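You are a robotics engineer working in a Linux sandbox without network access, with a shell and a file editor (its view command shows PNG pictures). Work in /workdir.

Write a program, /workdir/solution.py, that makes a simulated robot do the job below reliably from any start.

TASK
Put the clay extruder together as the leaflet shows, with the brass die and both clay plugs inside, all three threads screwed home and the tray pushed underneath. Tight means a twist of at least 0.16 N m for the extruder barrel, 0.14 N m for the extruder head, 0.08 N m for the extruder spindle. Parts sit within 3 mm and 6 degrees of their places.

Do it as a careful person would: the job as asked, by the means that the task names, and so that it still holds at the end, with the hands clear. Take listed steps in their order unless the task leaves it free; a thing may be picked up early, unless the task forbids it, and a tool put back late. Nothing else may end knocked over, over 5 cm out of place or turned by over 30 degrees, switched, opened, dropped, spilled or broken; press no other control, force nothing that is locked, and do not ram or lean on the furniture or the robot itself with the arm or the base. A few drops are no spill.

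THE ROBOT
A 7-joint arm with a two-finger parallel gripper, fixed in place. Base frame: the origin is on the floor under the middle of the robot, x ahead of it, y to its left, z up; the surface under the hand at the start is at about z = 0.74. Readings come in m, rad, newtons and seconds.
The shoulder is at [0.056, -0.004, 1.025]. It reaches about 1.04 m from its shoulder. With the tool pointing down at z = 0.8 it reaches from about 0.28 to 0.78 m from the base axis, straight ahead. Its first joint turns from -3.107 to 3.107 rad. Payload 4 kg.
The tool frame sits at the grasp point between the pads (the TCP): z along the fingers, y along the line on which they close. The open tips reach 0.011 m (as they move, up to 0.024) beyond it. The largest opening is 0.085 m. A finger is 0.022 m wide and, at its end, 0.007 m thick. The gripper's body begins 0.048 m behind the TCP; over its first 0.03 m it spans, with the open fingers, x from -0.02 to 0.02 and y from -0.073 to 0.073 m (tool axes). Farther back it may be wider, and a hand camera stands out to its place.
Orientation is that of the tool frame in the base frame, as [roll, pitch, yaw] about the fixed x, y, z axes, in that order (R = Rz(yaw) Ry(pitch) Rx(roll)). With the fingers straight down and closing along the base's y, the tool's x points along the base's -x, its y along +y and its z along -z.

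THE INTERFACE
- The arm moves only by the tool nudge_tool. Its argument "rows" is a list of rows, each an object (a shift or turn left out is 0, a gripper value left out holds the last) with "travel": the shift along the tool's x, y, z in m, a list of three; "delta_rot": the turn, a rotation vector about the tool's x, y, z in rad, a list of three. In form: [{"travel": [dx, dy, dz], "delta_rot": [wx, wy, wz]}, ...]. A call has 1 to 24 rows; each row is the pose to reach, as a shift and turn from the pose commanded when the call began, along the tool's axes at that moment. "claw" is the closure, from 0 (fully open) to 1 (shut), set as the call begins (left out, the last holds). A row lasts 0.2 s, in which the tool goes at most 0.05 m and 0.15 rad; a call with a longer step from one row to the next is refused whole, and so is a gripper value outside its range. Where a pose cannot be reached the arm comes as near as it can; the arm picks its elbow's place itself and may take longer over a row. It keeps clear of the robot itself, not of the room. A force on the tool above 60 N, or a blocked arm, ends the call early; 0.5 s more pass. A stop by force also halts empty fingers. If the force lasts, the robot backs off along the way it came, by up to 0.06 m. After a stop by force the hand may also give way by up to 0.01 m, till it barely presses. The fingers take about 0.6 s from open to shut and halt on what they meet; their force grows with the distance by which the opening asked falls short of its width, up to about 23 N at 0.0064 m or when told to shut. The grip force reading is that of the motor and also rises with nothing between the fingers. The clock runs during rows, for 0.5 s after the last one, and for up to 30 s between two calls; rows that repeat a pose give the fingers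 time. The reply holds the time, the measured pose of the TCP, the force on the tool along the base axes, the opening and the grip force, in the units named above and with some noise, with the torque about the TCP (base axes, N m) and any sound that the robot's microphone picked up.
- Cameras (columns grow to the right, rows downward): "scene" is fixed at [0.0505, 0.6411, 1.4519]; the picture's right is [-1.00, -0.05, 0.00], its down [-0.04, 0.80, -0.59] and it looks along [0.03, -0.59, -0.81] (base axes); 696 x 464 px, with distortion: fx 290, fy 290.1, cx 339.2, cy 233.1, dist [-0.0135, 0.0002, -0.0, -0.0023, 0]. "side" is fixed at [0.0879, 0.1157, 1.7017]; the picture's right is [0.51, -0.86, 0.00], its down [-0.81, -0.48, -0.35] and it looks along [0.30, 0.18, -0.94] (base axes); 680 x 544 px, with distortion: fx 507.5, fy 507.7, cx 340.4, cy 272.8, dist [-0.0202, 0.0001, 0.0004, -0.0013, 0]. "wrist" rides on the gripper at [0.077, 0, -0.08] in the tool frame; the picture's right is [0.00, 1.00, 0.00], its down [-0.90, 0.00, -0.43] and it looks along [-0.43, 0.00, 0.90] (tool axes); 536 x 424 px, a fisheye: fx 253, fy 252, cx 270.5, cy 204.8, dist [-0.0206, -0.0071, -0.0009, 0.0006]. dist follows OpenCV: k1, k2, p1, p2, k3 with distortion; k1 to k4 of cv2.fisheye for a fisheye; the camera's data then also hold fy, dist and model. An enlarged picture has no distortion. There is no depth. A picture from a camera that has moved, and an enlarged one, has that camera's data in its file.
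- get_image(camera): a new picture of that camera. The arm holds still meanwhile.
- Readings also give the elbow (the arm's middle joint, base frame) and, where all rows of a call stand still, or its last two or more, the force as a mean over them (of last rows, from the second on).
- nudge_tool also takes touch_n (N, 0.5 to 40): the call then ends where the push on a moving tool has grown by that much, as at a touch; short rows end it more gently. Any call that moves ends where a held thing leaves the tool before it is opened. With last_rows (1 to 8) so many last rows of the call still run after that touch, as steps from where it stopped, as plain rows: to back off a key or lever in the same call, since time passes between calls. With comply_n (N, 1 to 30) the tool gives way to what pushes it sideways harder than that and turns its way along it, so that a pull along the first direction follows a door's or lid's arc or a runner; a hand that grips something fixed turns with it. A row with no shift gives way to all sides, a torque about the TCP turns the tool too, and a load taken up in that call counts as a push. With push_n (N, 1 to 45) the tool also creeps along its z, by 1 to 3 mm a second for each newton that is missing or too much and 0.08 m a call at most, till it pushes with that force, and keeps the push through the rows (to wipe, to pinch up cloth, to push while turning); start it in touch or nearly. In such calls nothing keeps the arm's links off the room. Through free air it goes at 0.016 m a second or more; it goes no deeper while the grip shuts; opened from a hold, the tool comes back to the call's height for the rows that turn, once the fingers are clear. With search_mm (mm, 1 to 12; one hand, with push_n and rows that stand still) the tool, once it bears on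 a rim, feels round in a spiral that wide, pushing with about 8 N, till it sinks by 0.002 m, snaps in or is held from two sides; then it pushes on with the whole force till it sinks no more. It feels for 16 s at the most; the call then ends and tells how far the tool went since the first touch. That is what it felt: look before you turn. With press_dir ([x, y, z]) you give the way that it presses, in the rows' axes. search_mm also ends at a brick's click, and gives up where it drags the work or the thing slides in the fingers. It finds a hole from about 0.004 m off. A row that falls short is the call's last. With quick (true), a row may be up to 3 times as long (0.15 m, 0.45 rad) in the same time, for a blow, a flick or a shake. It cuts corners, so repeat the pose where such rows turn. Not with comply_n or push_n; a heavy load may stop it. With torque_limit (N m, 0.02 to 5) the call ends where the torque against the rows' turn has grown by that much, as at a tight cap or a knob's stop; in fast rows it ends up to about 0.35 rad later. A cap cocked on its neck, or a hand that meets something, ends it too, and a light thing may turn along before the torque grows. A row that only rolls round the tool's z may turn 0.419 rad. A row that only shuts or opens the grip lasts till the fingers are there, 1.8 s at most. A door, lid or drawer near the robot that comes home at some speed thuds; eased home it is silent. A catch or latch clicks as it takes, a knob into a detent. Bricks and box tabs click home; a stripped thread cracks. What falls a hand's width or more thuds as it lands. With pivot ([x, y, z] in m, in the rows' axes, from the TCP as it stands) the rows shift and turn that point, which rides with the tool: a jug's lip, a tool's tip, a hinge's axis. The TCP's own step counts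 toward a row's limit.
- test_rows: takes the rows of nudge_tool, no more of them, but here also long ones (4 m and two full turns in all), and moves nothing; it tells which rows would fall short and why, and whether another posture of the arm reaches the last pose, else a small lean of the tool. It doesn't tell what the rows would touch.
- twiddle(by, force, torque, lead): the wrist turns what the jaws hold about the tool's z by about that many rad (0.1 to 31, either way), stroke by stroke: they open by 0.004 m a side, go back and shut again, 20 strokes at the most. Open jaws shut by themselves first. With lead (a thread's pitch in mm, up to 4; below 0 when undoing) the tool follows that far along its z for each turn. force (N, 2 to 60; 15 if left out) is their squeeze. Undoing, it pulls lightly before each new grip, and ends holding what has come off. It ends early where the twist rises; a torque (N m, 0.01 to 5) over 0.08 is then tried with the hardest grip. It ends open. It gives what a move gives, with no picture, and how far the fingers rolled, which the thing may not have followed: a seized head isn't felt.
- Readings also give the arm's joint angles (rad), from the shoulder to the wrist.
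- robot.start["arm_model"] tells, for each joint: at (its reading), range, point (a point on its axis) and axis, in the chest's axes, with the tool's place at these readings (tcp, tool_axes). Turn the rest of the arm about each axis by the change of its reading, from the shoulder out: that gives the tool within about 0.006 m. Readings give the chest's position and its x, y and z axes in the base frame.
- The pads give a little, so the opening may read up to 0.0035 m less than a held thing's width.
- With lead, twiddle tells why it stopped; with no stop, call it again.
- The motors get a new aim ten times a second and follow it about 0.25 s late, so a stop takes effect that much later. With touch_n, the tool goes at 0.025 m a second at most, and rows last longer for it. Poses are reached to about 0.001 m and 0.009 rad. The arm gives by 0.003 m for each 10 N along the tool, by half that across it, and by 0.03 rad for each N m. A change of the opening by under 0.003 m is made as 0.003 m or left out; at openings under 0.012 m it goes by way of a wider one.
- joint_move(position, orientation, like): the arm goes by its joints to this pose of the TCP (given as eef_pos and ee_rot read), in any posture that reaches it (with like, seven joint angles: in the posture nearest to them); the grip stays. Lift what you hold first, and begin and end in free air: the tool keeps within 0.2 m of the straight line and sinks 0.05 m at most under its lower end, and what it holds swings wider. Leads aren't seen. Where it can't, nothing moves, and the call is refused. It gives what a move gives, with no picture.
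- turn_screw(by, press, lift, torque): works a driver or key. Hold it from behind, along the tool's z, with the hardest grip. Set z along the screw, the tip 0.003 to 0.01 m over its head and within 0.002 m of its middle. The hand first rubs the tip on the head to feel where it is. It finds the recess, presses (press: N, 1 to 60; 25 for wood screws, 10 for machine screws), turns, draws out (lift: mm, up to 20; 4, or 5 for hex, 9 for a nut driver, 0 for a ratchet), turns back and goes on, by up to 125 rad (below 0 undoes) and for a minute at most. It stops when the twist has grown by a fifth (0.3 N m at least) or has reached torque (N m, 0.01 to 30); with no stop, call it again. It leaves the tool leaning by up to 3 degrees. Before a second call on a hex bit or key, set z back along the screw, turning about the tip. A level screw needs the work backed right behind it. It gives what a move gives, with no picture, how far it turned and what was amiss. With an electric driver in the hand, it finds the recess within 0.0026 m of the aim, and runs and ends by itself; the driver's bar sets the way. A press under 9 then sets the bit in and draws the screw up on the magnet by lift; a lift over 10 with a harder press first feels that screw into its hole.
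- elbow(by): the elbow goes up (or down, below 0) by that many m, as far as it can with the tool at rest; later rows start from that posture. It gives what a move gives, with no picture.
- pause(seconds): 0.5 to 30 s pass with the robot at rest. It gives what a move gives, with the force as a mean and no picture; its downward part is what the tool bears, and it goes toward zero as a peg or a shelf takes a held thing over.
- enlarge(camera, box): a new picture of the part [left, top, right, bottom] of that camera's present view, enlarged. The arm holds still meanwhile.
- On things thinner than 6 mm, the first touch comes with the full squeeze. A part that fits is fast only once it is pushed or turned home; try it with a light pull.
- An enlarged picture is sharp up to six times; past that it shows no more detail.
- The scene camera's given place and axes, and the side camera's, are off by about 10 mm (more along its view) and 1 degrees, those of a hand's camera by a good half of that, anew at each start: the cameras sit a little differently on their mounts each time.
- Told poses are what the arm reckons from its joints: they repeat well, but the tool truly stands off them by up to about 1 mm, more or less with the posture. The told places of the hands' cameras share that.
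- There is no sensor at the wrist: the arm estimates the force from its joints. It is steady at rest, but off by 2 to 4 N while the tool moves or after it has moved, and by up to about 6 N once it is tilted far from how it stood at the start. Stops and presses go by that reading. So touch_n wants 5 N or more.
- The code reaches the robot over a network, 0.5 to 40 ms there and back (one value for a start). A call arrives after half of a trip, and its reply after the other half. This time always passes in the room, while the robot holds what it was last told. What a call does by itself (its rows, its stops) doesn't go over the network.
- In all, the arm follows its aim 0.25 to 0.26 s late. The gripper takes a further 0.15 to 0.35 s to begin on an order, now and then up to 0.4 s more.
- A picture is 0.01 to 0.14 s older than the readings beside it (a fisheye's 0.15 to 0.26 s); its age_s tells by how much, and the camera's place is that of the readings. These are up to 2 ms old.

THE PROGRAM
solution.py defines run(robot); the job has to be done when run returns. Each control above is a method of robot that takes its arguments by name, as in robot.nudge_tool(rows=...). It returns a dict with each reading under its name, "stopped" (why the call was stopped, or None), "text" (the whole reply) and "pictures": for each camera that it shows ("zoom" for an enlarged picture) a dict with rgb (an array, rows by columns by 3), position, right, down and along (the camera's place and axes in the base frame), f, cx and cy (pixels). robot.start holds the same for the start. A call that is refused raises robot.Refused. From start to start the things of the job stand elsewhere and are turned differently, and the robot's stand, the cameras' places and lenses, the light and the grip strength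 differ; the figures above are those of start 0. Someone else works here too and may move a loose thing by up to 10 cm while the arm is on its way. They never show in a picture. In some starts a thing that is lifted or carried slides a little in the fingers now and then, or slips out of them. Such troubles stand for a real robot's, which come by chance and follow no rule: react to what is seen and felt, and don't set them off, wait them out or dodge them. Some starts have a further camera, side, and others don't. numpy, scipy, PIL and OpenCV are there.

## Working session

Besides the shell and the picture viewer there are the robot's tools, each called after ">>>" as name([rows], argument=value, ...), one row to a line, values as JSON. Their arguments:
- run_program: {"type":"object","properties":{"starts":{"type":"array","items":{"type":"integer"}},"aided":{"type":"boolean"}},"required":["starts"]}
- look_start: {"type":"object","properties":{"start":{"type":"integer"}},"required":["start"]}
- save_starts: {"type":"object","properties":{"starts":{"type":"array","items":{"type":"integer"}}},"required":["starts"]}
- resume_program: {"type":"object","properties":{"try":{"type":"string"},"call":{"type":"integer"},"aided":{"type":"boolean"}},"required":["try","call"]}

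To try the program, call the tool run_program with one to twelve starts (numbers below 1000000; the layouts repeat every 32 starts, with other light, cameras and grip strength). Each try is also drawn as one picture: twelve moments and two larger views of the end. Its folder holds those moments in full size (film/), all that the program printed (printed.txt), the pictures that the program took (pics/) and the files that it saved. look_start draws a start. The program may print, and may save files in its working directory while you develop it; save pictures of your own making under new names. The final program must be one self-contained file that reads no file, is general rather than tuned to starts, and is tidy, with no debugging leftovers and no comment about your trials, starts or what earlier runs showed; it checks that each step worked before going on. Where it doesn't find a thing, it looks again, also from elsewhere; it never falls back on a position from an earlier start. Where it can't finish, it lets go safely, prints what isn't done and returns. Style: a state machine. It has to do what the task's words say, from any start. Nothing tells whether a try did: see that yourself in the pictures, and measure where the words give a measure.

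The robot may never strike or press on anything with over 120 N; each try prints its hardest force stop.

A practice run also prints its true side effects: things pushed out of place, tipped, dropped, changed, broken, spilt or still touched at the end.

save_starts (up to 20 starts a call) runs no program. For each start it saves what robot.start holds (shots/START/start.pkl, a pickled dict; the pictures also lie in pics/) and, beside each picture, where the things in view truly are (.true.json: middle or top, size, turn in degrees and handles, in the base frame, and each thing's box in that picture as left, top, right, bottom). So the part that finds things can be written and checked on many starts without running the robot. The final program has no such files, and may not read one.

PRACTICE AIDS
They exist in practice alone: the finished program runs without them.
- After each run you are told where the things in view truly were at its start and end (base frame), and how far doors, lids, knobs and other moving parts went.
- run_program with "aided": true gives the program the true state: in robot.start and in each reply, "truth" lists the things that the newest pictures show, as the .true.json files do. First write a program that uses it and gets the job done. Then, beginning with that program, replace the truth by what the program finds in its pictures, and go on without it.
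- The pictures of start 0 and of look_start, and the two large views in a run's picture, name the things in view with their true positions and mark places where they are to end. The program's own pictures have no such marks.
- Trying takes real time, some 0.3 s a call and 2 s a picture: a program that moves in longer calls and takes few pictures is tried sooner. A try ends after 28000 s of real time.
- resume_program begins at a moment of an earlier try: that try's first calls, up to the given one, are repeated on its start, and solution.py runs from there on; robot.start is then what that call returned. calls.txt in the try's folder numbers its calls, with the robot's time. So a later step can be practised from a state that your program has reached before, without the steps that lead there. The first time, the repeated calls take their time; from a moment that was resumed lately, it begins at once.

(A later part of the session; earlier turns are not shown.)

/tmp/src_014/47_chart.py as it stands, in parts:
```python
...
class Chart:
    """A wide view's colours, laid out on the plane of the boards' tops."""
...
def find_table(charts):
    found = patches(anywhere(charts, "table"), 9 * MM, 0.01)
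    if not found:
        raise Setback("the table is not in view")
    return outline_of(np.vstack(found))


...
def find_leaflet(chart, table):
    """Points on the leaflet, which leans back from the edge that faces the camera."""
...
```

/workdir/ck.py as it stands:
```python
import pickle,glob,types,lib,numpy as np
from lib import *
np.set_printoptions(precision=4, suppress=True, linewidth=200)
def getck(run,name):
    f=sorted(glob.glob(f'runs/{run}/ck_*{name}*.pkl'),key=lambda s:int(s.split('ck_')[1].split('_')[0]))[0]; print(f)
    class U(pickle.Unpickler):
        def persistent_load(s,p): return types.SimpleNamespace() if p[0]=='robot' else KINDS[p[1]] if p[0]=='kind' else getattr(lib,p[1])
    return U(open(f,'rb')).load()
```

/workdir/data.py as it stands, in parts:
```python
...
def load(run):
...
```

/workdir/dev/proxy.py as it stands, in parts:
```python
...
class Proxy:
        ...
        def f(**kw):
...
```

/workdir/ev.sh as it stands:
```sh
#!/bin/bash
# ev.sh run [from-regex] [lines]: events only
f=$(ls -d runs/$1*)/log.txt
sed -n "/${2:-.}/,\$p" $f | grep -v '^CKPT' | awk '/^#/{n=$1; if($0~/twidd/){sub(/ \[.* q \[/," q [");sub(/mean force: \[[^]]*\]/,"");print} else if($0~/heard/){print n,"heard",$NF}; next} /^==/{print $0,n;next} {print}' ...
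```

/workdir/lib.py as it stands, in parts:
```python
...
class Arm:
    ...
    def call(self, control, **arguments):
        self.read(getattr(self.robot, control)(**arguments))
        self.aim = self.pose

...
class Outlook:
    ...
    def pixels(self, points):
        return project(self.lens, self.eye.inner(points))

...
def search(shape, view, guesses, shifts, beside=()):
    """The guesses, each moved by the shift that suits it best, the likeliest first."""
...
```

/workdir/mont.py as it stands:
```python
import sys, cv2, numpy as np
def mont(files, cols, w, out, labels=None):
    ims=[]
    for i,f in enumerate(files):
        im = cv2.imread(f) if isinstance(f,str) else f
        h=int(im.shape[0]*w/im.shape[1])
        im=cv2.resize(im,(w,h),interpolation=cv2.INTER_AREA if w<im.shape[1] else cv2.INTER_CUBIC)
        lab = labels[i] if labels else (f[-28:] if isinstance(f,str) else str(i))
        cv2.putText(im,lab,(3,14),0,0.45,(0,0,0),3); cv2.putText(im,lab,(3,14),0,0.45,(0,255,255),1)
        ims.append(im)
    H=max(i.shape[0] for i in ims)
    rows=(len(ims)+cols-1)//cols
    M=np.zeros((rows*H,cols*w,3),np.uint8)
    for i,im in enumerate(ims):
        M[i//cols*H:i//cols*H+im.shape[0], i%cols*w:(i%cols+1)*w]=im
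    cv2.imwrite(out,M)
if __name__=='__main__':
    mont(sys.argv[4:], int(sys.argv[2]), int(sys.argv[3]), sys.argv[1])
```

>>> run_program(starts=[224,227,142,143,149,152,157,158], aided=true)

```text
start 224: the program ran to its end; ended at 914 s after 416 calls; force stops 0; side effects: none; picture: runs/015_start224/film.png
truly, at the start (base frame, m): clay extruder stand middle [0.429, 0.398, 0.772], turned -47.0 degrees; brass twig die middle [0.156, 0.526, 0.759], turned 173.0 degrees; grey clay plug middle [0.172, 0.364, 0.751], turned 15.0 degrees; grey clay plug middle [0.188, 0.578, 0.763], turned 137.0 degrees; extruder piston middle [0.336, 0.469, 0.752], turned 149.0 degrees; yellow catch tray middle [0.647, 0.168, 0.762], turned -48.0 degrees; extruder barrel middle [0.311, 0.24, 0.766], turned 157.0 degrees; extruder head middle [0.533, 0.095, 0.765], turned -53.0 degrees; extruder spindle middle [0.53, 0.237, 0.785], turned -48.0 degrees; red star die middle [0.188, 0.454, 0.759], turned -43.0 degrees; blue ribbon die middle [0.064, 0.571, 0.759], turned -43.0 degrees; die ware board middle [0.202, 0.593, 0.746], turned -43.0 degrees
truly, at the end (base frame, m): clay extruder stand middle [0.429, 0.398, 0.772], turned -47.0 degrees; brass twig die middle [0.429, 0.398, 0.807], turned 141.0 degrees; grey clay plug middle [0.43, 0.398, 0.848], turned -18.0 degrees; grey clay plug middle [0.428, 0.399, 0.825], turned 98.0 degrees; extruder piston middle [0.429, 0.398, 0.872], turned 71.0 degrees; yellow catch tray middle [0.412, 0.383, 0.761], turned -47.0 degrees; extruder barrel middle [0.429, 0.398, 0.838], turned -176.0 degrees; extruder head middle [0.429, 0.398, 0.885], turned -26.0 degrees; extruder spindle middle [0.429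, 0.398, 0.918], turned 25.0 degrees; red star die middle [0.188, 0.454, 0.759], turned -43.0 degrees; extruder ware board middle [0.577, 0.185, 0.761], turned -48.0 degrees
insert: the stand is not where it was
insert: the stand is not where it was
insert: the stand is not where it was
slide_tray: the tray cannot be brought to its place as it is held
slide_tray: the tray cannot be brought to its place as it is held
slide_tray: the tray cannot be brought to its place as it is held
slide_tray: no clear way for the arm
The extruder is assembled.

start 227: the program ran to its end; ended at 1140 s after 556 calls; force stops 0; side effects: none; picture: runs/015_start227/film.png
truly, at the start (base frame, m): clay extruder stand middle [0.449, 0.373, 0.772], turned -54.0 degrees; brass twig die middle [0.231, 0.632, 0.759], turned 100.0 degrees; grey clay plug middle [0.416, 0.588, 0.763], turned 45.0 degrees; grey clay plug middle [0.231, 0.544, 0.763], turned 137.0 degrees; extruder piston middle [0.346, 0.31, 0.752], turned 135.0 degrees; yellow catch tray middle [0.698, 0.137, 0.762], turned -48.0 degrees; extruder barrel middle [0.54, 0.302, 0.766], turned 127.0 degrees; extruder head middle [0.401, 0.235, 0.753], turned 44.0 degrees; extruder spindle middle [0.581, 0.207, 0.785], turned -48.0 degrees; red star die middle [0.232, 0.42, 0.759], turned -43.0 degrees; blue ribbon die middle [0.107, 0.535, 0.759], turned -43.0 degrees; die ware board middle [0.244, 0.558, 0.746], turned -43.0 degrees
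truly, at the end (base frame, m): clay extruder stand middle [0.449, 0.373, 0.772], turned -54.0 degrees; brass twig die middle [0.448, 0.372, 0.807], turned 62.0 degrees; grey clay plug middle [0.45, 0.373, 0.848], turned 105.0 degrees; grey clay plug middle [0.448, 0.373, 0.825], turned 99.0 degrees; extruder piston middle [0.449, 0.373, 0.872], turned 112.0 degrees; yellow catch tray middle [0.429, 0.361, 0.761], turned -54.0 degrees; extruder barrel middle [0.449, 0.373, 0.838], turned -77.0 degrees; extruder head middle [0.449, 0.373, 0.885], turned 78.0 degrees; extruder spindle middle [0.449, 0.373, 0.918], turned 21.0 degrees; red star die middle [0.232, 0.42, 0.759], turned -43.0 degrees; die ware board middle [0.244, 0.558, 0.746], turned -43.0 degrees; extruder ware board middle [0.628, 0.155, 0.761], turned -48.0 degrees
insert: the stand is not where it was
insert: the stand is not where it was
insert: the stand is not where it was
slide_tray: no clear way for the arm
slide_tray: no clear way for the arm
slide_tray: no clear way for the arm
slide_tray: the tray met something on its way into the tunnel
The extruder is assembled.

start 142: the program ran to its end; ended at 1031 s after 524 calls; force stops 0; side effects: none; picture: runs/015_start142/film.png
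truly, at the start (base frame, m): clay extruder stand middle [0.448, 0.527, 0.772], turned -48.0 degrees; brass twig die middle [0.446, 0.711, 0.759], turned -68.0 degrees; grey clay plug middle [0.287, 0.726, 0.763], turned 21.0 degrees; grey clay plug middle [0.231, 0.669, 0.763], turned 136.0 degrees; extruder piston middle [0.258, 0.426, 0.752], turned 108.0 degrees; yellow catch tray middle [0.704, 0.279, 0.762], turned -45.0 degrees; extruder barrel middle [0.367, 0.307, 0.766], turned -118.0 degrees; extruder head middle [0.557, 0.44, 0.76], turned -137.0 degrees; extruder spindle middle [0.583, 0.343, 0.785], turned -45.0 degrees; red star die middle [0.23, 0.545, 0.759], turned -44.0 degrees; blue ribbon die middle [0.107, 0.663, 0.759], turned -44.0 degrees
truly, at the end (base frame, m): clay extruder stand middle [0.448, 0.527, 0.772], turned -48.0 degrees; brass twig die middle [0.449, 0.527, 0.807], turned -92.0 degrees; grey clay plug middle [0.447, 0.526, 0.848], turned 0.0 degrees; grey clay plug middle [0.448, 0.526, 0.825], turned 102.0 degrees; extruder piston middle [0.448, 0.526, 0.872], turned 100.0 degrees; yellow catch tray middle [0.431, 0.512, 0.761], turned 133.0 degrees; extruder barrel middle [0.448, 0.527, 0.838], turned 35.0 degrees; extruder head middle [0.448, 0.527, 0.885], turned 106.0 degrees; extruder spindle middle [0.448, 0.527, 0.918], turned -18.0 degrees; red star die middle [0.23, 0.545, 0.759], turned -44.0 degrees
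insert: the stand is not where it was
insert: the stand is not where it was
insert: the stand is not where it was
check: the plug sits too high
check: the plug sits too high
check: the plug sits too high
check: the plug sits too high
check: the plug sits too high
check: the plug sits too high
check: the plug sits too high
fetch: lifting the tray was stopped: stopped in row 5: the held thing left the tool; the commanded pose is now the measured one
fetch: the fingers met something on their way to the tray
The extruder is assembled.

start 143: the program ran to its end; ended at 982 s after 443 calls; force stops 0; side effects: none; picture: runs/015_start143/film.png
truly, at the start (base frame, m): clay extruder stand middle [0.566, 0.403, 0.772], turned -33.0 degrees; brass twig die middle [0.471, 0.523, 0.754], turned -165.0 degrees; grey clay plug middle [0.416, 0.263, 0.751], turned 140.0 degrees; grey clay plug middle [0.336, 0.59, 0.763], turned 137.0 degrees; extruder piston middle [0.259, 0.624, 0.764], turned 27.0 degrees; yellow catch tray middle [0.81, 0.161, 0.762], turned -48.0 degrees; extruder barrel middle [0.745, 0.306, 0.777], turned 101.0 degrees; extruder head middle [0.642, 0.132, 0.765], turned 56.0 degrees; extruder spindle middle [0.693, 0.231, 0.785], turned -48.0 degrees; red star die middle [0.336, 0.466, 0.759], turned -43.0 degrees
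truly, at the end (base frame, m): clay extruder stand middle [0.566, 0.403, 0.772], turned -33.0 degrees; brass twig die middle [0.566, 0.403, 0.807], turned 95.0 degrees; grey clay plug middle [0.564, 0.403, 0.848], turned 147.0 degrees; grey clay plug middle [0.565, 0.403, 0.825], turned 125.0 degrees; extruder piston middle [0.565, 0.403, 0.872], turned 6.0 degrees; yellow catch tray middle [0.554, 0.384, 0.761], turned -33.0 degrees; extruder barrel middle [0.566, 0.403, 0.838], turned 31.0 degrees; extruder head middle [0.566, 0.403, 0.885], turned 155.0 degrees; extruder spindle middle [0.566, 0.403, 0.918], turned -16.0 degrees; red star die middle [0.336, 0.466, 0.759], turned -43.0 degrees
insert: the stand is not where it was
insert: the stand is not where it was
insert: the stand is not where it was
insert: the stand is not where it was
insert: the stand is not where it was
insert: the stand is not where it was
fetch: the barrel is no longer where it was
The extruder is assembled.

start 149: the program ran to its end; ended at 911 s after 404 calls; force stops 0; side effects: none; picture: runs/015_start149/film.png
truly, at the start (base frame, m): clay extruder stand middle [0.585, 0.491, 0.772], turned -48.0 degrees; brass twig die middle [0.282, 0.484, 0.75], turned -40.0 degrees; grey clay plug middle [0.412, 0.453, 0.751], turned 82.0 degrees; grey clay plug middle [0.345, 0.64, 0.763], turned 136.0 degrees; extruder piston middle [0.432, 0.34, 0.752], turned 96.0 degrees; yellow catch tray middle [0.8, 0.242, 0.762], turned -49.0 degrees; extruder barrel middle [0.691, 0.186, 0.777], turned -62.0 degrees; extruder head middle [0.622, 0.279, 0.765], turned 57.0 degrees; extruder spindle middle [0.685, 0.314, 0.785], turned -49.0 degrees; red star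 die middle [0.344, 0.516, 0.759], turned -44.0 degrees; blue ribbon die middle [0.221, 0.634, 0.759], turned -44.0 degrees; die ware board middle [0.359, 0.654, 0.746], turned -44.0 degrees
truly, at the end (base frame, m): clay extruder stand middle [0.541, 0.453, 0.772], turned -48.0 degrees; brass twig die middle [0.541, 0.453, 0.807], turned -44.0 degrees; grey clay plug middle [0.542, 0.454, 0.825], turned 100.0 degrees; grey clay plug middle [0.542, 0.453, 0.848], turned 120.0 degrees; extruder piston middle [0.541, 0.454, 0.872], turned -154.0 degrees; yellow catch tray middle [0.525, 0.438, 0.761], turned -48.0 degrees; extruder barrel middle [0.541, 0.453, 0.838], turned -31.0 degrees; extruder head middle [0.541, 0.453, 0.885], turned 68.0 degrees; extruder spindle middle [0.541, 0.453, 0.918], turned -32.0 degrees; red star die middle [0.344, 0.516, 0.759], turned -44.0 degrees
insert: the stand is not where it was
insert: the stand is not where it was
insert: the stand is not where it was
fetch: the fingers met something on their way to the tray
The extruder is assembled.

start 152: the program ran to its end; ended at 878 s after 392 calls; force stops 0; side effects: none; picture: runs/015_start152/film.png
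truly, at the start (base frame, m): clay extruder stand middle [0.466, 0.529, 0.772], turned -42.0 degrees; brass twig die middle [0.188, 0.494, 0.755], turned 136.0 degrees; grey clay plug middle [0.296, 0.73, 0.763], turned -103.0 degrees; grey clay plug middle [0.241, 0.656, 0.763], turned 132.0 degrees; extruder piston middle [0.298, 0.432, 0.752], turned -163.0 degrees; yellow catch tray middle [0.705, 0.271, 0.762], turned -51.0 degrees; extruder barrel middle [0.356, 0.351, 0.766], turned 102.0 degrees; extruder head middle [0.719, 0.163, 0.76], turned 111.0 degrees; extruder spindle middle [0.591, 0.346, 0.785], turned -51.0 degrees; red star die middle [0.231, 0.533, 0.759], turned -48.0 degrees; blue ribbon die middle [0.117, 0.659, 0.759], turned -48.0 degrees
truly, at the end (base frame, m): clay extruder stand middle [0.466, 0.529, 0.772], turned -42.0 degrees; brass twig die middle [0.465, 0.528, 0.807], turned -38.0 degrees; grey clay plug middle [0.465, 0.529, 0.848], turned -121.0 degrees; grey clay plug middle [0.465, 0.529, 0.825], turned 122.0 degrees; extruder piston middle [0.466, 0.528, 0.872], turned -58.0 degrees; yellow catch tray middle [0.451, 0.512, 0.761], turned -43.0 degrees; extruder barrel middle [0.466, 0.529, 0.838], turned 175.0 degrees; extruder head middle [0.466, 0.529, 0.885], turned -142.0 degrees; extruder spindle middle [0.466, 0.529, 0.918], turned -28.0 degrees; red star die middle [0.231, 0.533, 0.759], turned -48.0 degrees
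insert: the stand is not where it was
insert: the stand is not where it was
insert: the stand is not where it was
fetch: lifting the barrel was stopped: stopped in row 5: the held thing left the tool; the commanded pose is now the measured one
The extruder is assembled.

start 157: the program ran to its end; ended at 1022 s after 610 calls; force stops 0; side effects: none; picture: runs/015_start157/film.png
truly, at the start (base frame, m): clay extruder stand middle [0.513, 0.372, 0.772], turned -45.0 degrees; brass twig die middle [0.318, 0.33, 0.747], turned 174.0 degrees; grey clay plug middle [0.441, 0.624, 0.763], turned -29.0 degrees; grey clay plug middle [0.302, 0.554, 0.763], turned 140.0 degrees; extruder piston middle [0.244, 0.566, 0.764], turned -53.0 degrees; yellow catch tray middle [0.76, 0.14, 0.762], turned -49.0 degrees; extruder barrel middle [0.702, 0.461, 0.765], turned -98.0 degrees; extruder head middle [0.655, -0.033, 0.762], turned -171.0 degrees; extruder spindle middle [0.644, 0.212, 0.785], turned -49.0 degrees; blue ribbon die middle [0.179, 0.54, 0.759], turned -40.0 degrees; red star die middle [0.31, 0.431, 0.759], turned -40.0 degrees; die ware board middle [0.315, 0.57, 0.746], turned -40.0 degrees
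truly, at the end (base frame, m): clay extruder stand middle [0.513, 0.372, 0.772], turned -45.0 degrees; brass twig die middle [0.513, 0.372, 0.807], turned 173.0 degrees; grey clay plug middle [0.441, 0.624, 0.763], turned -29.0 degrees; grey clay plug middle [0.302, 0.554, 0.763], turned 140.0 degrees; extruder piston middle [0.244, 0.566, 0.764], turned -53.0 degrees; yellow catch tray middle [0.76, 0.14, 0.762], turned -49.0 degrees; extruder barrel middle [0.702, 0.461, 0.765], turned -98.0 degrees; extruder head middle [0.655, -0.033, 0.762], turned -171.0 degrees; extruder spindle middle [0.644, 0.212, 0.785], turned -49.0 degrees; red star die middle [0.31, 0.431, 0.759], turned -40.0 degrees; extruder ware board middle [0.69, 0.159, 0.761], turned -49.0 degrees
fetch: the barrel is no longer where it was
fetch: the barrel is no longer where it was
fetch: the barrel is no longer where it was
fetch: the barrel is no longer where it was
fetch: the barrel is no longer where it was
fetch: the barrel is no longer where it was
fetch: the barrel is no longer where it was
fetch: the barrel is no longer where it was
fetch: the barrel is no longer where it was
fetch: the barrel is no longer where it was
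fetch: the barrel is no longer where it was
Not done: barrel, plug, plug, piston, head, spindle, tray

start 158: the program ran to its end; ended at 822 s after 348 calls; force stops 0; side effects: none; picture: runs/015_start158/film.png
truly, at the start (base frame, m): clay extruder stand middle [0.492, 0.484, 0.772], turned -48.0 degrees; brass twig die middle [0.169, 0.548, 0.759], turned -45.0 degrees; grey clay plug middle [0.33, 0.344, 0.751], turned 56.0 degrees; grey clay plug middle [0.251, 0.647, 0.763], turned 132.0 degrees; extruder piston middle [0.323, 0.516, 0.759], turned 166.0 degrees; yellow catch tray middle [0.725, 0.235, 0.762], turned -49.0 degrees; extruder barrel middle [0.526, 0.209, 0.777], turned -70.0 degrees; extruder head middle [0.631, 0.422, 0.763], turned 46.0 degrees; extruder spindle middle [0.609, 0.306, 0.785], turned -49.0 degrees; extruder ware board middle [0.655, 0.254, 0.761], turned -49.0 degrees
truly, at the end (base frame, m): clay extruder stand middle [0.492, 0.484, 0.772], turned -48.0 degrees; brass twig die middle [0.491, 0.484, 0.807], turned -120.0 degrees; grey clay plug middle [0.491, 0.485, 0.825], turned 69.0 degrees; grey clay plug middle [0.491, 0.485, 0.848], turned 104.0 degrees; extruder piston middle [0.492, 0.484, 0.872], turned -110.0 degrees; yellow catch tray middle [0.475, 0.47, 0.761], turned 132.0 degrees; extruder barrel middle [0.492, 0.484, 0.838], turned -59.0 degrees; extruder head middle [0.492, 0.484, 0.885], turned 31.0 degrees; extruder spindle middle [0.492, 0.484, 0.918], turned -19.0 degrees; red star die middle [0.242, 0.524, 0.759], turned -48.0 degrees
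insert: the die cannot be brought to its place as it is held
insert: the die cannot be brought to its place as it is held
insert: the die cannot be brought to its place as it is held
The extruder is assembled.
```

```bash
cd /workdir; for s in 224 227 142 143 149 152; do echo "--$s"; ./ev.sh 015_start$s . 900 | grep -B4 'SETBACK the stand is not where' | grep -v '^--' | head -5; done; ./ev.sh 015_start157 'FETCH barrel' 14; ./ev.sh 015_start158 'FETCH die' 10
```

```text
--224
hold barrel 0.43 8 0.4 6 [ 0.8 -0. 0.3 -0.2 0.8 -0.4] [-4. 0.5 6. -0.1 1.4 -0.1]
== INSERT barrel #75
share 0.175
sight stand 0.21 -28 [-0.5 -0.9 -0. ]
SETBACK the stand is not where it was
--227
hold barrel 0.58 33 0.58 34 [-0.1 -0.1 0.4 -0. 0.1 -0.2] [-0. -0.1 0.3 -0. 0.1 -0.3]
== INSERT barrel #70
share 0.0
sight stand 0.05 -53 [ 3. -2.9 -0. ]
SETBACK the stand is not where it was
--142
hold barrel 0.5 17 0.7 56 [-2.1 -0.2 0.7 0.1 0.5 0.2] [-0.7 -0.2 -0.2 0. -0.1 0.1]
== INSERT barrel #121
share 0.142
sight stand 0.25 -20 [-1.1 -0.8 0. ]
SETBACK the stand is not where it was
--143
hold barrel 0.51 20 0.54 27 [-1.8 -0.5 0.2 0. -2.1 0.4] [-2. -0.7 1.3 0. -1.6 0.6]
== INSERT barrel #72
share 0.0
sight stand 0.06 -65 [ 1.2 3.8 -0.1]
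SETBACK the stand is not where it was
--149
hold barrel 0.58 39 0.41 9 [ 0.1 -0.3 0. 0. 0.2 0.1] [ 2.4 -0.4 0.1 0.1 2.5 0.4]
== INSERT barrel #98
share 0.019
sight stand 0.14 -39 [-1.2 1.4 0.1]
SETBACK the stand is not where it was
--152
hold barrel 0.56 29 0.4 6 [-1.1 -0.1 -1.2 0.1 -1.4 0.3] [ 2.2 -0.1 -0.8 0. 2. 0.1]
== INSERT barrel #73
share 0.019
sight stand 0.32 -10 [-2.2 1.5 0.1]
SETBACK the stand is not where it was
== FETCH barrel 
take barrel lean 90 0.26 [-6.057 1.975 -0.041 ] tilt 92.6 93.3
SETBACK the barrel is no longer where it was
== RECOVER barrel #72
== SURVEY barrel #76
refind stand 0.66 150 [-0.664 -0.322 -0.169]
survey boards [(([0.316, 0.573, 0.739]), 140), (([0.691, 0.157, 0.739]), 131)] clutter [1505, 3075]
identify blue [0.178 0.541] [('other die', (0.86), 67)] T 0 [0.179 0.539 0.758]
identify red [0.306 0.434] [('head', (0.18), -46), ('other die', (0.84), 60)] T 0 [0.310 0.430 0.758]
identify red [ 0.656 -0.035] [('head', (0.52), 31), ('other die', (0.25), -10)] T 24 [ 0.656 -0.033 0.764]
identify yellow [0.766 0.137] [('tray', (0.73), 141), ('die', (0.17), -22)] T 1 [0.761 0.139 0.761]
identify yellow [0.827 0.456] [('tray', (0.48), 14), ('die', (0.25), -19)] T 1 [0.823 0.477 0.749]
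identify green [0.243 0.570] [('piston', (0.81), 80)] T 0 [0.244 0.565 0.765]
identify grey [0.652 0.216] [('barrel', (0.33), -20), ('spindle', (0.52), 41), ('plug', (0.2), -16)] T 0 [0.643 0.211 0.784]
== FETCH die 
take die lean 0 0.91 [0.282 0.415 0.851] tilt 0.1 0.0
hold die 0.9 49 0.9 50 [-0.2 -0.7 -0.1 0.2 -0.1 -0. ] [-0.3 -0.7 -0.1 0.2 -0.1 -0. ]
== INSERT die #50
SETBACK the die cannot be brought to its place as it is held
== RECOVER die #50
refind stand 0.7 186 [-0.125 -0.424 -0.521]
== INSERT die #53
SETBACK the die cannot be brought to its place as it is held
== RECOVER die #53
```

```bash
cd /workdir && cat > fm.py <<'E'
import sys,glob,re
from mont import mont
# fm.py width cols run:call[_k] ...
fs=[]
for a in sys.argv[3:]:
    r,c=a.split(':'); k=c.split('_')[1] if '_' in c else '1'; c=int(c.split('_')[0])
    l=[f for f in sorted(glob.glob(f'runs/{r}/fit_*_{k}.jpg')) if int(re.search(r'fit_(\d+)',f).group(1))>=c]
    fs.append(l[0])
mont(fs,int(sys.argv[2]),int(sys.argv[1]),'v/a.png',[f[5:-4].replace('start','').replace('/fit_',' ') for f in fs])
E
python3 fm.py 380 4 015_start224:76 015_start227:71 015_start142:122 015_start152:74 015_start157:66 015_start157:38 015_start149:99 015_start143:73; ./ev.sh 015_start157 'SURVEY die' 30 | grep identify | head -14; grep -c . runs/015_start157/log.txt
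```

```text
identify blue [0.177 0.543] [('other die', (0.83), 60)] T 0 [0.179 0.54 0.758]
identify red [0.308 0.430] [('head', (0.16), -50), ('other die', (0.82), 60)] T 0 [0.311 0.430 0.758]
identify red [ 0.656 -0.035] [('head', (0.57), 56), ('other die', (0.26), -7)] T 22 [ 0.654 -0.032 0.760]
identify yellow [0.768 0.139] [('tray', (0.72), 133), ('die', (0.13), -25)] T 1 [0.760 0.138 0.762 ]
identify yellow [0.318 0.333] [('tray', (0.22), -73), ('die', (0.87), 70)] T 0 [0.317 0.330 0.746]
identify yellow [0.829 0.445] [('tray', (0.26), -48), ('die', (0.21), -21)] T 26 [0.838 0.456 0.751]
identify yellow [0.832 0.445] [('tray', (0.26), -51), ('die', (0.23), -22)] T 25 [0.838 0.457 0.750]
identify yellow [0.829 0.461] [('tray', (0.29), -37), ('die', (0.28), -15)] T 11 [0.839 0.468 0.749]
identify green [0.242 0.570] [('piston', (0.75), 73)] T 0 [0.243 0.566 0.764]
identify grey [0.304 0.555] [('barrel', (0.12), -45), ('spindle', (0.13), -30), ('plug', (0.7), 43)] T 0 [0.302 0.555 0.764 ]
identify grey [0.651 0.229] [('barrel', (0.31), -29), ('spindle', (0.58), 44), ('plug', (0.21), -21)] T 0 [0.645 0.210 0.785]
identify grey [0.669 0.462] [('barrel', (0.18), -46), ('spindle', (0.27), -16), ('plug', (0.33), 0)] T 76 [0.663 0.467 0.758]
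identify grey [0.45 0.627] [('barrel', (0.24), -21), ('spindle', (0.13), -38), ('plug', (0.79), 56)] T 0 [0.442 0.624 0.764]
identify grey [0.810 0.429] [('barrel', (0.45), 17), ('spindle', (0.19), -32), ('plug', (0.29), -5)] T 93 [0.813 0.438 0.765]
903
```

View /workdir/v/a.png

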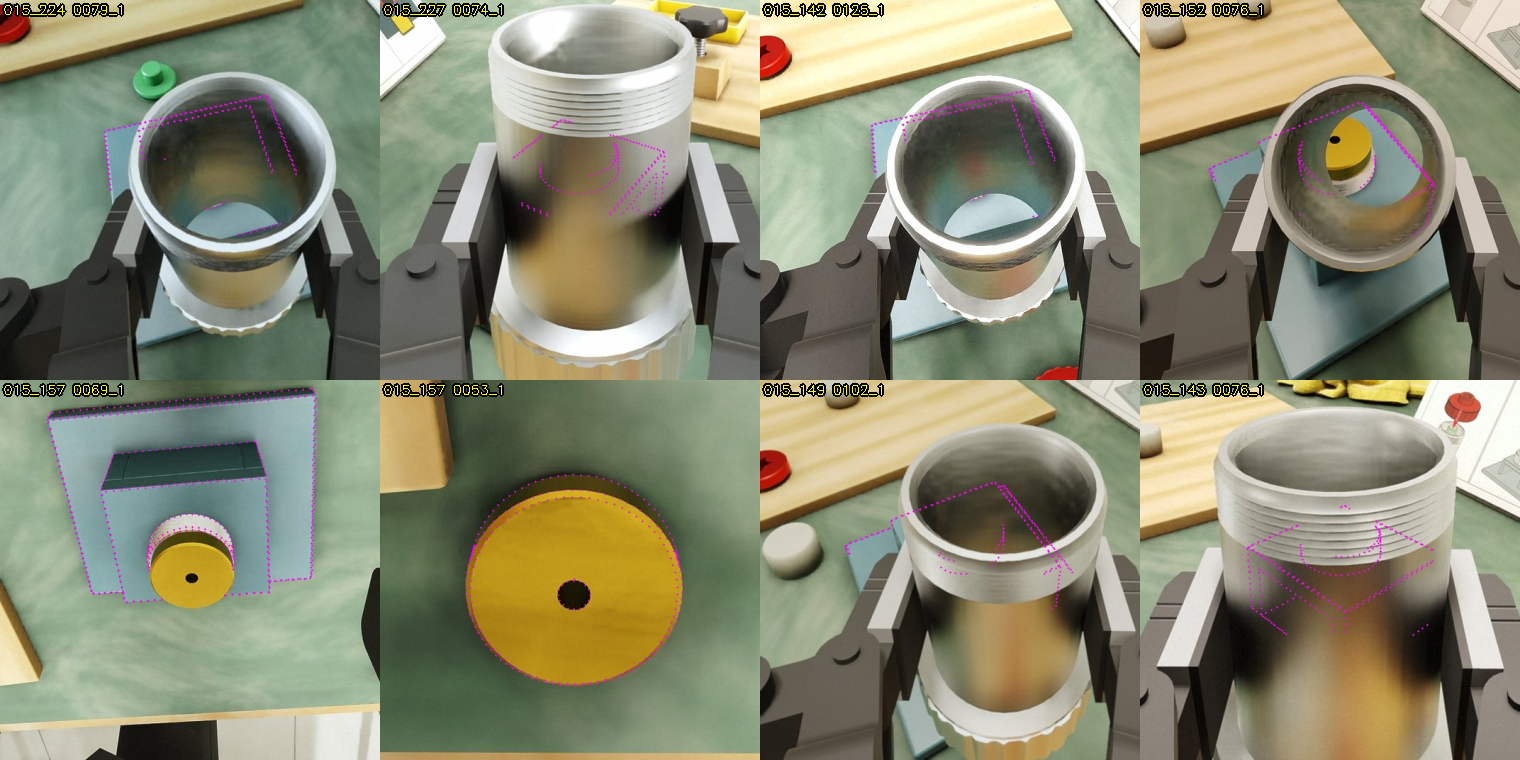

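```bash
cd /workdir && cat src/47_chart.py; python3 - <<'E'
from measure import *
from ck import getck
start,cam,views=load('015_start157')
a=getck('015_start157','FETCH_die'); cam.mount=a.hand.camera.mount
w=[v for v in views if v.kind!='zoom' and v.n<45]; print([v.n for v in w])
cs=[Chart(v) for v in w[-4:]]
table=find_table(cs); leaf=find_leaflet(cs[2],table)
print(leaf.min(0),leaf.max(0))
v=w[-2]; im=cv2.resize(v.rgb[:,:,::-1],None,fx=2,fy=2)
for p in v.pixels(leaf[::3]): cv2.circle(im,tuple((p*2).astype(int)),1,(255,0,255),-1)
m=np.zeros(cs[2].masks['grey'].shape+(3,),np.uint8)
for k,c in (('grey',(200,200,200)),('yellow',(0,255,255)),('red',(0,0,255)),('teal',(200,150,0))): m[cs[2].masks[k]>0]=c
mont([im,m],2,760,'v/a.png')
E
```

```text
# ---------------------------------------------------------------- charting the table by colour

# Tints (log red/green, log blue/green, brightness), from glare to shade.
PALETTE = {
    "table": [(-.12, -.24, -.05), (-.09, -.21, 0), (-.18, -.28, -.11), (-.2, -.25, -.2)],
    "wood": [(.11, -.32, .07), (.16, -.42, .04), (.22, -.5, -.04), (.32, -.62, -.12)],
    "teal": [(-.18, .01, -.01), (-.09, -.03, .02), (-.29, .05, -.1), (-.35, 0, -.3)],
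    "yellow": [(.04, -.55, .09), (.08, -.8, .05), (.16, -1.15, -.01), (.28, -1.55, -.13)],
    "grey": [(0, 0, .14), (.03, -.13, .07), (.02, -.08, .02), (.07, -.08, -.04), (.08, -.06, -.12),
             (.05, 0, -.3)],
    "green": [(-.13, -.4, .03), (-.33, -.36, 0), (-.55, -.5, -.05), (-.9, -.75, -.15)],
    "red": [(.3, -.16, .04), (.7, -.28, -.05), (1.3, -.33, -.17)],
    "blue": [(-.45, .2, .06), (-.85, .6, -.08)]}


def colour_names(view):
    """The palette's name for each pixel, with table and wood taken as the light's measure."""
    logs = np.log(view.smooth + 8)
    a, b, light = logs[..., 0] - logs[..., 1], logs[..., 2] - logs[..., 1], logs.mean(2) / 4
    tints = np.dstack([a, b, light])
    table = (a < -0.05) & (b < -0.1) & (light > 0.875)
    wood = (a > 0.05) & (a < 0.3) & (b > -0.65) & (b < -0.22) & (light > 1.15)
    if min(table.sum(), wood.sum()) > 500:
        tints -= (np.median(tints[table], 0) + np.median(tints[wood], 0)) / 2 - [0.01, -0.3, 0]
    else:
        tints -= [0, 0, 1.2]
    gaps = [np.min([((tints - np.float32(tint)) ** 2).sum(2) for tint in shades], 0)
            for shades in PALETTE.values()]
    return np.array(list(PALETTE))[np.argmin(gaps, 0)]


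def disc(radius):
    return cv2.getStructuringElement(cv2.MORPH_ELLIPSE, (2 * round(radius / Chart.CELL) + 1,) * 2)


def patches(mask, least_radius, least_area):
    """The mask's connected patches, less what is thinner than the radius, the largest first."""
    opened = cv2.morphologyEx(mask.astype(np.uint8), cv2.MORPH_OPEN, disc(least_radius))
    _, labels, stats, _ = cv2.connectedComponentsWithStats(opened)
    areas = stats[1:, cv2.CC_STAT_AREA] * Chart.CELL ** 2
    return [Chart.GRID[labels == k + 1] for k in np.argsort(-areas) if areas[k] > least_area]


def outline_of(points):
    return cv2.convexHull(np.float32(points[:, :2]))[:, 0]


def depth_inside(outline, points):
    """How far the points lie inside a convex outline."""
    sides = unit(np.roll(outline, -1, 0) - outline)
    inward = sides[:, ::-1] * [-1, 1]
    return (np.asarray(points)[..., :2] @ inward.T - (outline * inward).sum(1)).min(-1)


class Chart:
    """A wide view's colours, laid out on the plane of the boards' tops."""
    CELL = 3 * MM
    REACH = 1.2
    GRID = np.dstack(np.meshgrid(*[np.arange(-REACH, REACH, CELL)] * 2, [TABLE_Z + BOARD_TOP]))

    def __init__(self, view):
        self.view, self.eye = view, view.eye.p
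        self.near = np.linalg.norm(self.GRID[..., :2] - self.eye[:2], axis=2)
        seen = self.near < 0.7
        seen[seen] = view.shows(self.GRID[seen])
        u, v = np.round(view.pixels(self.GRID[seen])).astype(int).T
        names = colour_names(view)[v, u]
        self.masks = {name: np.zeros_like(seen) for name in PALETTE}
        for name, mask in self.masks.items():
            mask[seen] = names == name

    @classmethod
    def area(cls, outline):
        cells = np.round((outline + cls.REACH) / cls.CELL).astype(np.int32)
        return cv2.fillConvexPoly(np.zeros(cls.GRID.shape[:2], np.uint8), cells, 1)

    def shadow(self, points):
        """Where the points appear on the chart."""
        rays = points - self.eye
        return self.eye + rays * ((TABLE_Z + BOARD_TOP - self.eye[2]) / rays[:, 2:])

    def claim(self, points, colours=PALETTE):
        """Takes what the points cover off the chart."""
        area = cv2.dilate(self.area(outline_of(self.shadow(points))), disc(3 * MM)) > 0
        for colour in colours:
            self.masks[colour][area] = False

    def is_bare(self, points):
        """Whether the view shows nothing but table or wood at all these points."""
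        cells = np.clip((self.shadow(points)[:, :2] + self.REACH) / self.CELL, 0, len(self.near) - 1)
        column, row = cells.astype(int).T
        return (self.masks["table"][row, column] | self.masks["wood"][row, column]).all()


@dataclass
class Sighting:
    """A patch of colour that may be a part."""
    colour: str
    chart: Chart
    spot: np.ndarray


def next_sighting(charts, colour, area):
    """The patch of that colour in the area that is likeliest to be a part, or None."""
    def doubt(sighting):
        spot, eye = sighting.spot, sighting.chart.eye
        ray = spot + np.linspace(0, 0.07, 8)[:, None] * unit(eye - spot)
        glare = any(chart.is_bare(ray) for chart in charts)
        return glare + np.linalg.norm((spot - eye)[:2])

    for radius in (12 * MM, 3 * MM):
        found = [Sighting(colour, chart, patch.mean(0)) for chart in charts
                 for patch in patches(chart.masks[colour] & area & (chart.near < 0.45), radius, 4e-4)]
        if found:
            return min(found, key=doubt)
    return None


def anywhere(charts, colour):
    return np.any([chart.masks[colour] for chart in charts], 0)


def find_table(charts):
    found = patches(anywhere(charts, "table"), 9 * MM, 0.01)
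    if not found:
        raise Setback("the table is not in view")
    return outline_of(np.vstack(found))


def find_boards(charts, table):
    boards = []
    for patch in patches(anywhere(charts, "wood") & (Chart.area(table) > 0), 15 * MM, 0.04):
        centre, (width, length), angle = cv2.minAreaRect(np.float32(patch[:, :2]))
        guess = Pose(np.r_[centre, TABLE_Z]) @ spun((angle + 90 * (width > length)) * DEG)
        view = min(charts, key=lambda chart: np.linalg.norm(chart.eye - guess.p)).view
        guesses = [guess @ spun(step * DEG) for step in range(-6, 7, 2)]
        boards.append(fit_shape(BOARD, view, guesses, grid(0.02), spread([8, 8, 1], [0.2, 0.2, 3])).pose)
    return boards


def find_leaflet(chart, table):
    """Points on the leaflet, which leans back from the edge that faces the camera."""
    paper = np.any([chart.masks[colour] for colour in ("grey", "red", "teal")], 0) & (Chart.area(table) > 0)
    paper = cv2.morphologyEx(paper.astype(np.uint8), cv2.MORPH_CLOSE, disc(6 * MM))
    for patch in patches(ndimage.binary_fill_holes(paper), 33 * MM, 0.03)[:1]:
        corners = cv2.approxPolyDP(outline_of(patch), 4 * MM, True)[:, 0]
        sides = np.roll(corners, -1, 0) - corners
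        k = np.argmax(sides[:, ::-1] * [-1, 1] @ unit(patch.mean(0)[:2] - chart.eye[:2]))
        foot = Pose(np.r_[corners[k], TABLE_Z]) @ spun(bearing(sides[k]))
        along = np.arange(-0.03, np.linalg.norm(sides[k]) + 0.03, 8 * MM)
        return foot.outer([[x, 0.36 * z, z] for x in along for z in np.arange(0, 0.28, 8 * MM)])
    return np.zeros((0, 3))


def find_cloth(charts, table):
    """Points on a box round any yellow thing that is too large to be a part."""
    found = patches(anywhere(charts, "yellow") & (Chart.area(table) > 0), 21 * MM, 0.018)[:1]
    return np.vstack([np.zeros((0, 3))] + [patch[::5] + z * UP for patch in found for z in (0, 0.03, 0.06)])
runs/015_start157/ck_50_FETCH_die.pkl
[1, 4, 16, 18, 20, 22]
[0.5156 0.4368 0.74  ] [0.7942 0.7558 1.012 ]
```

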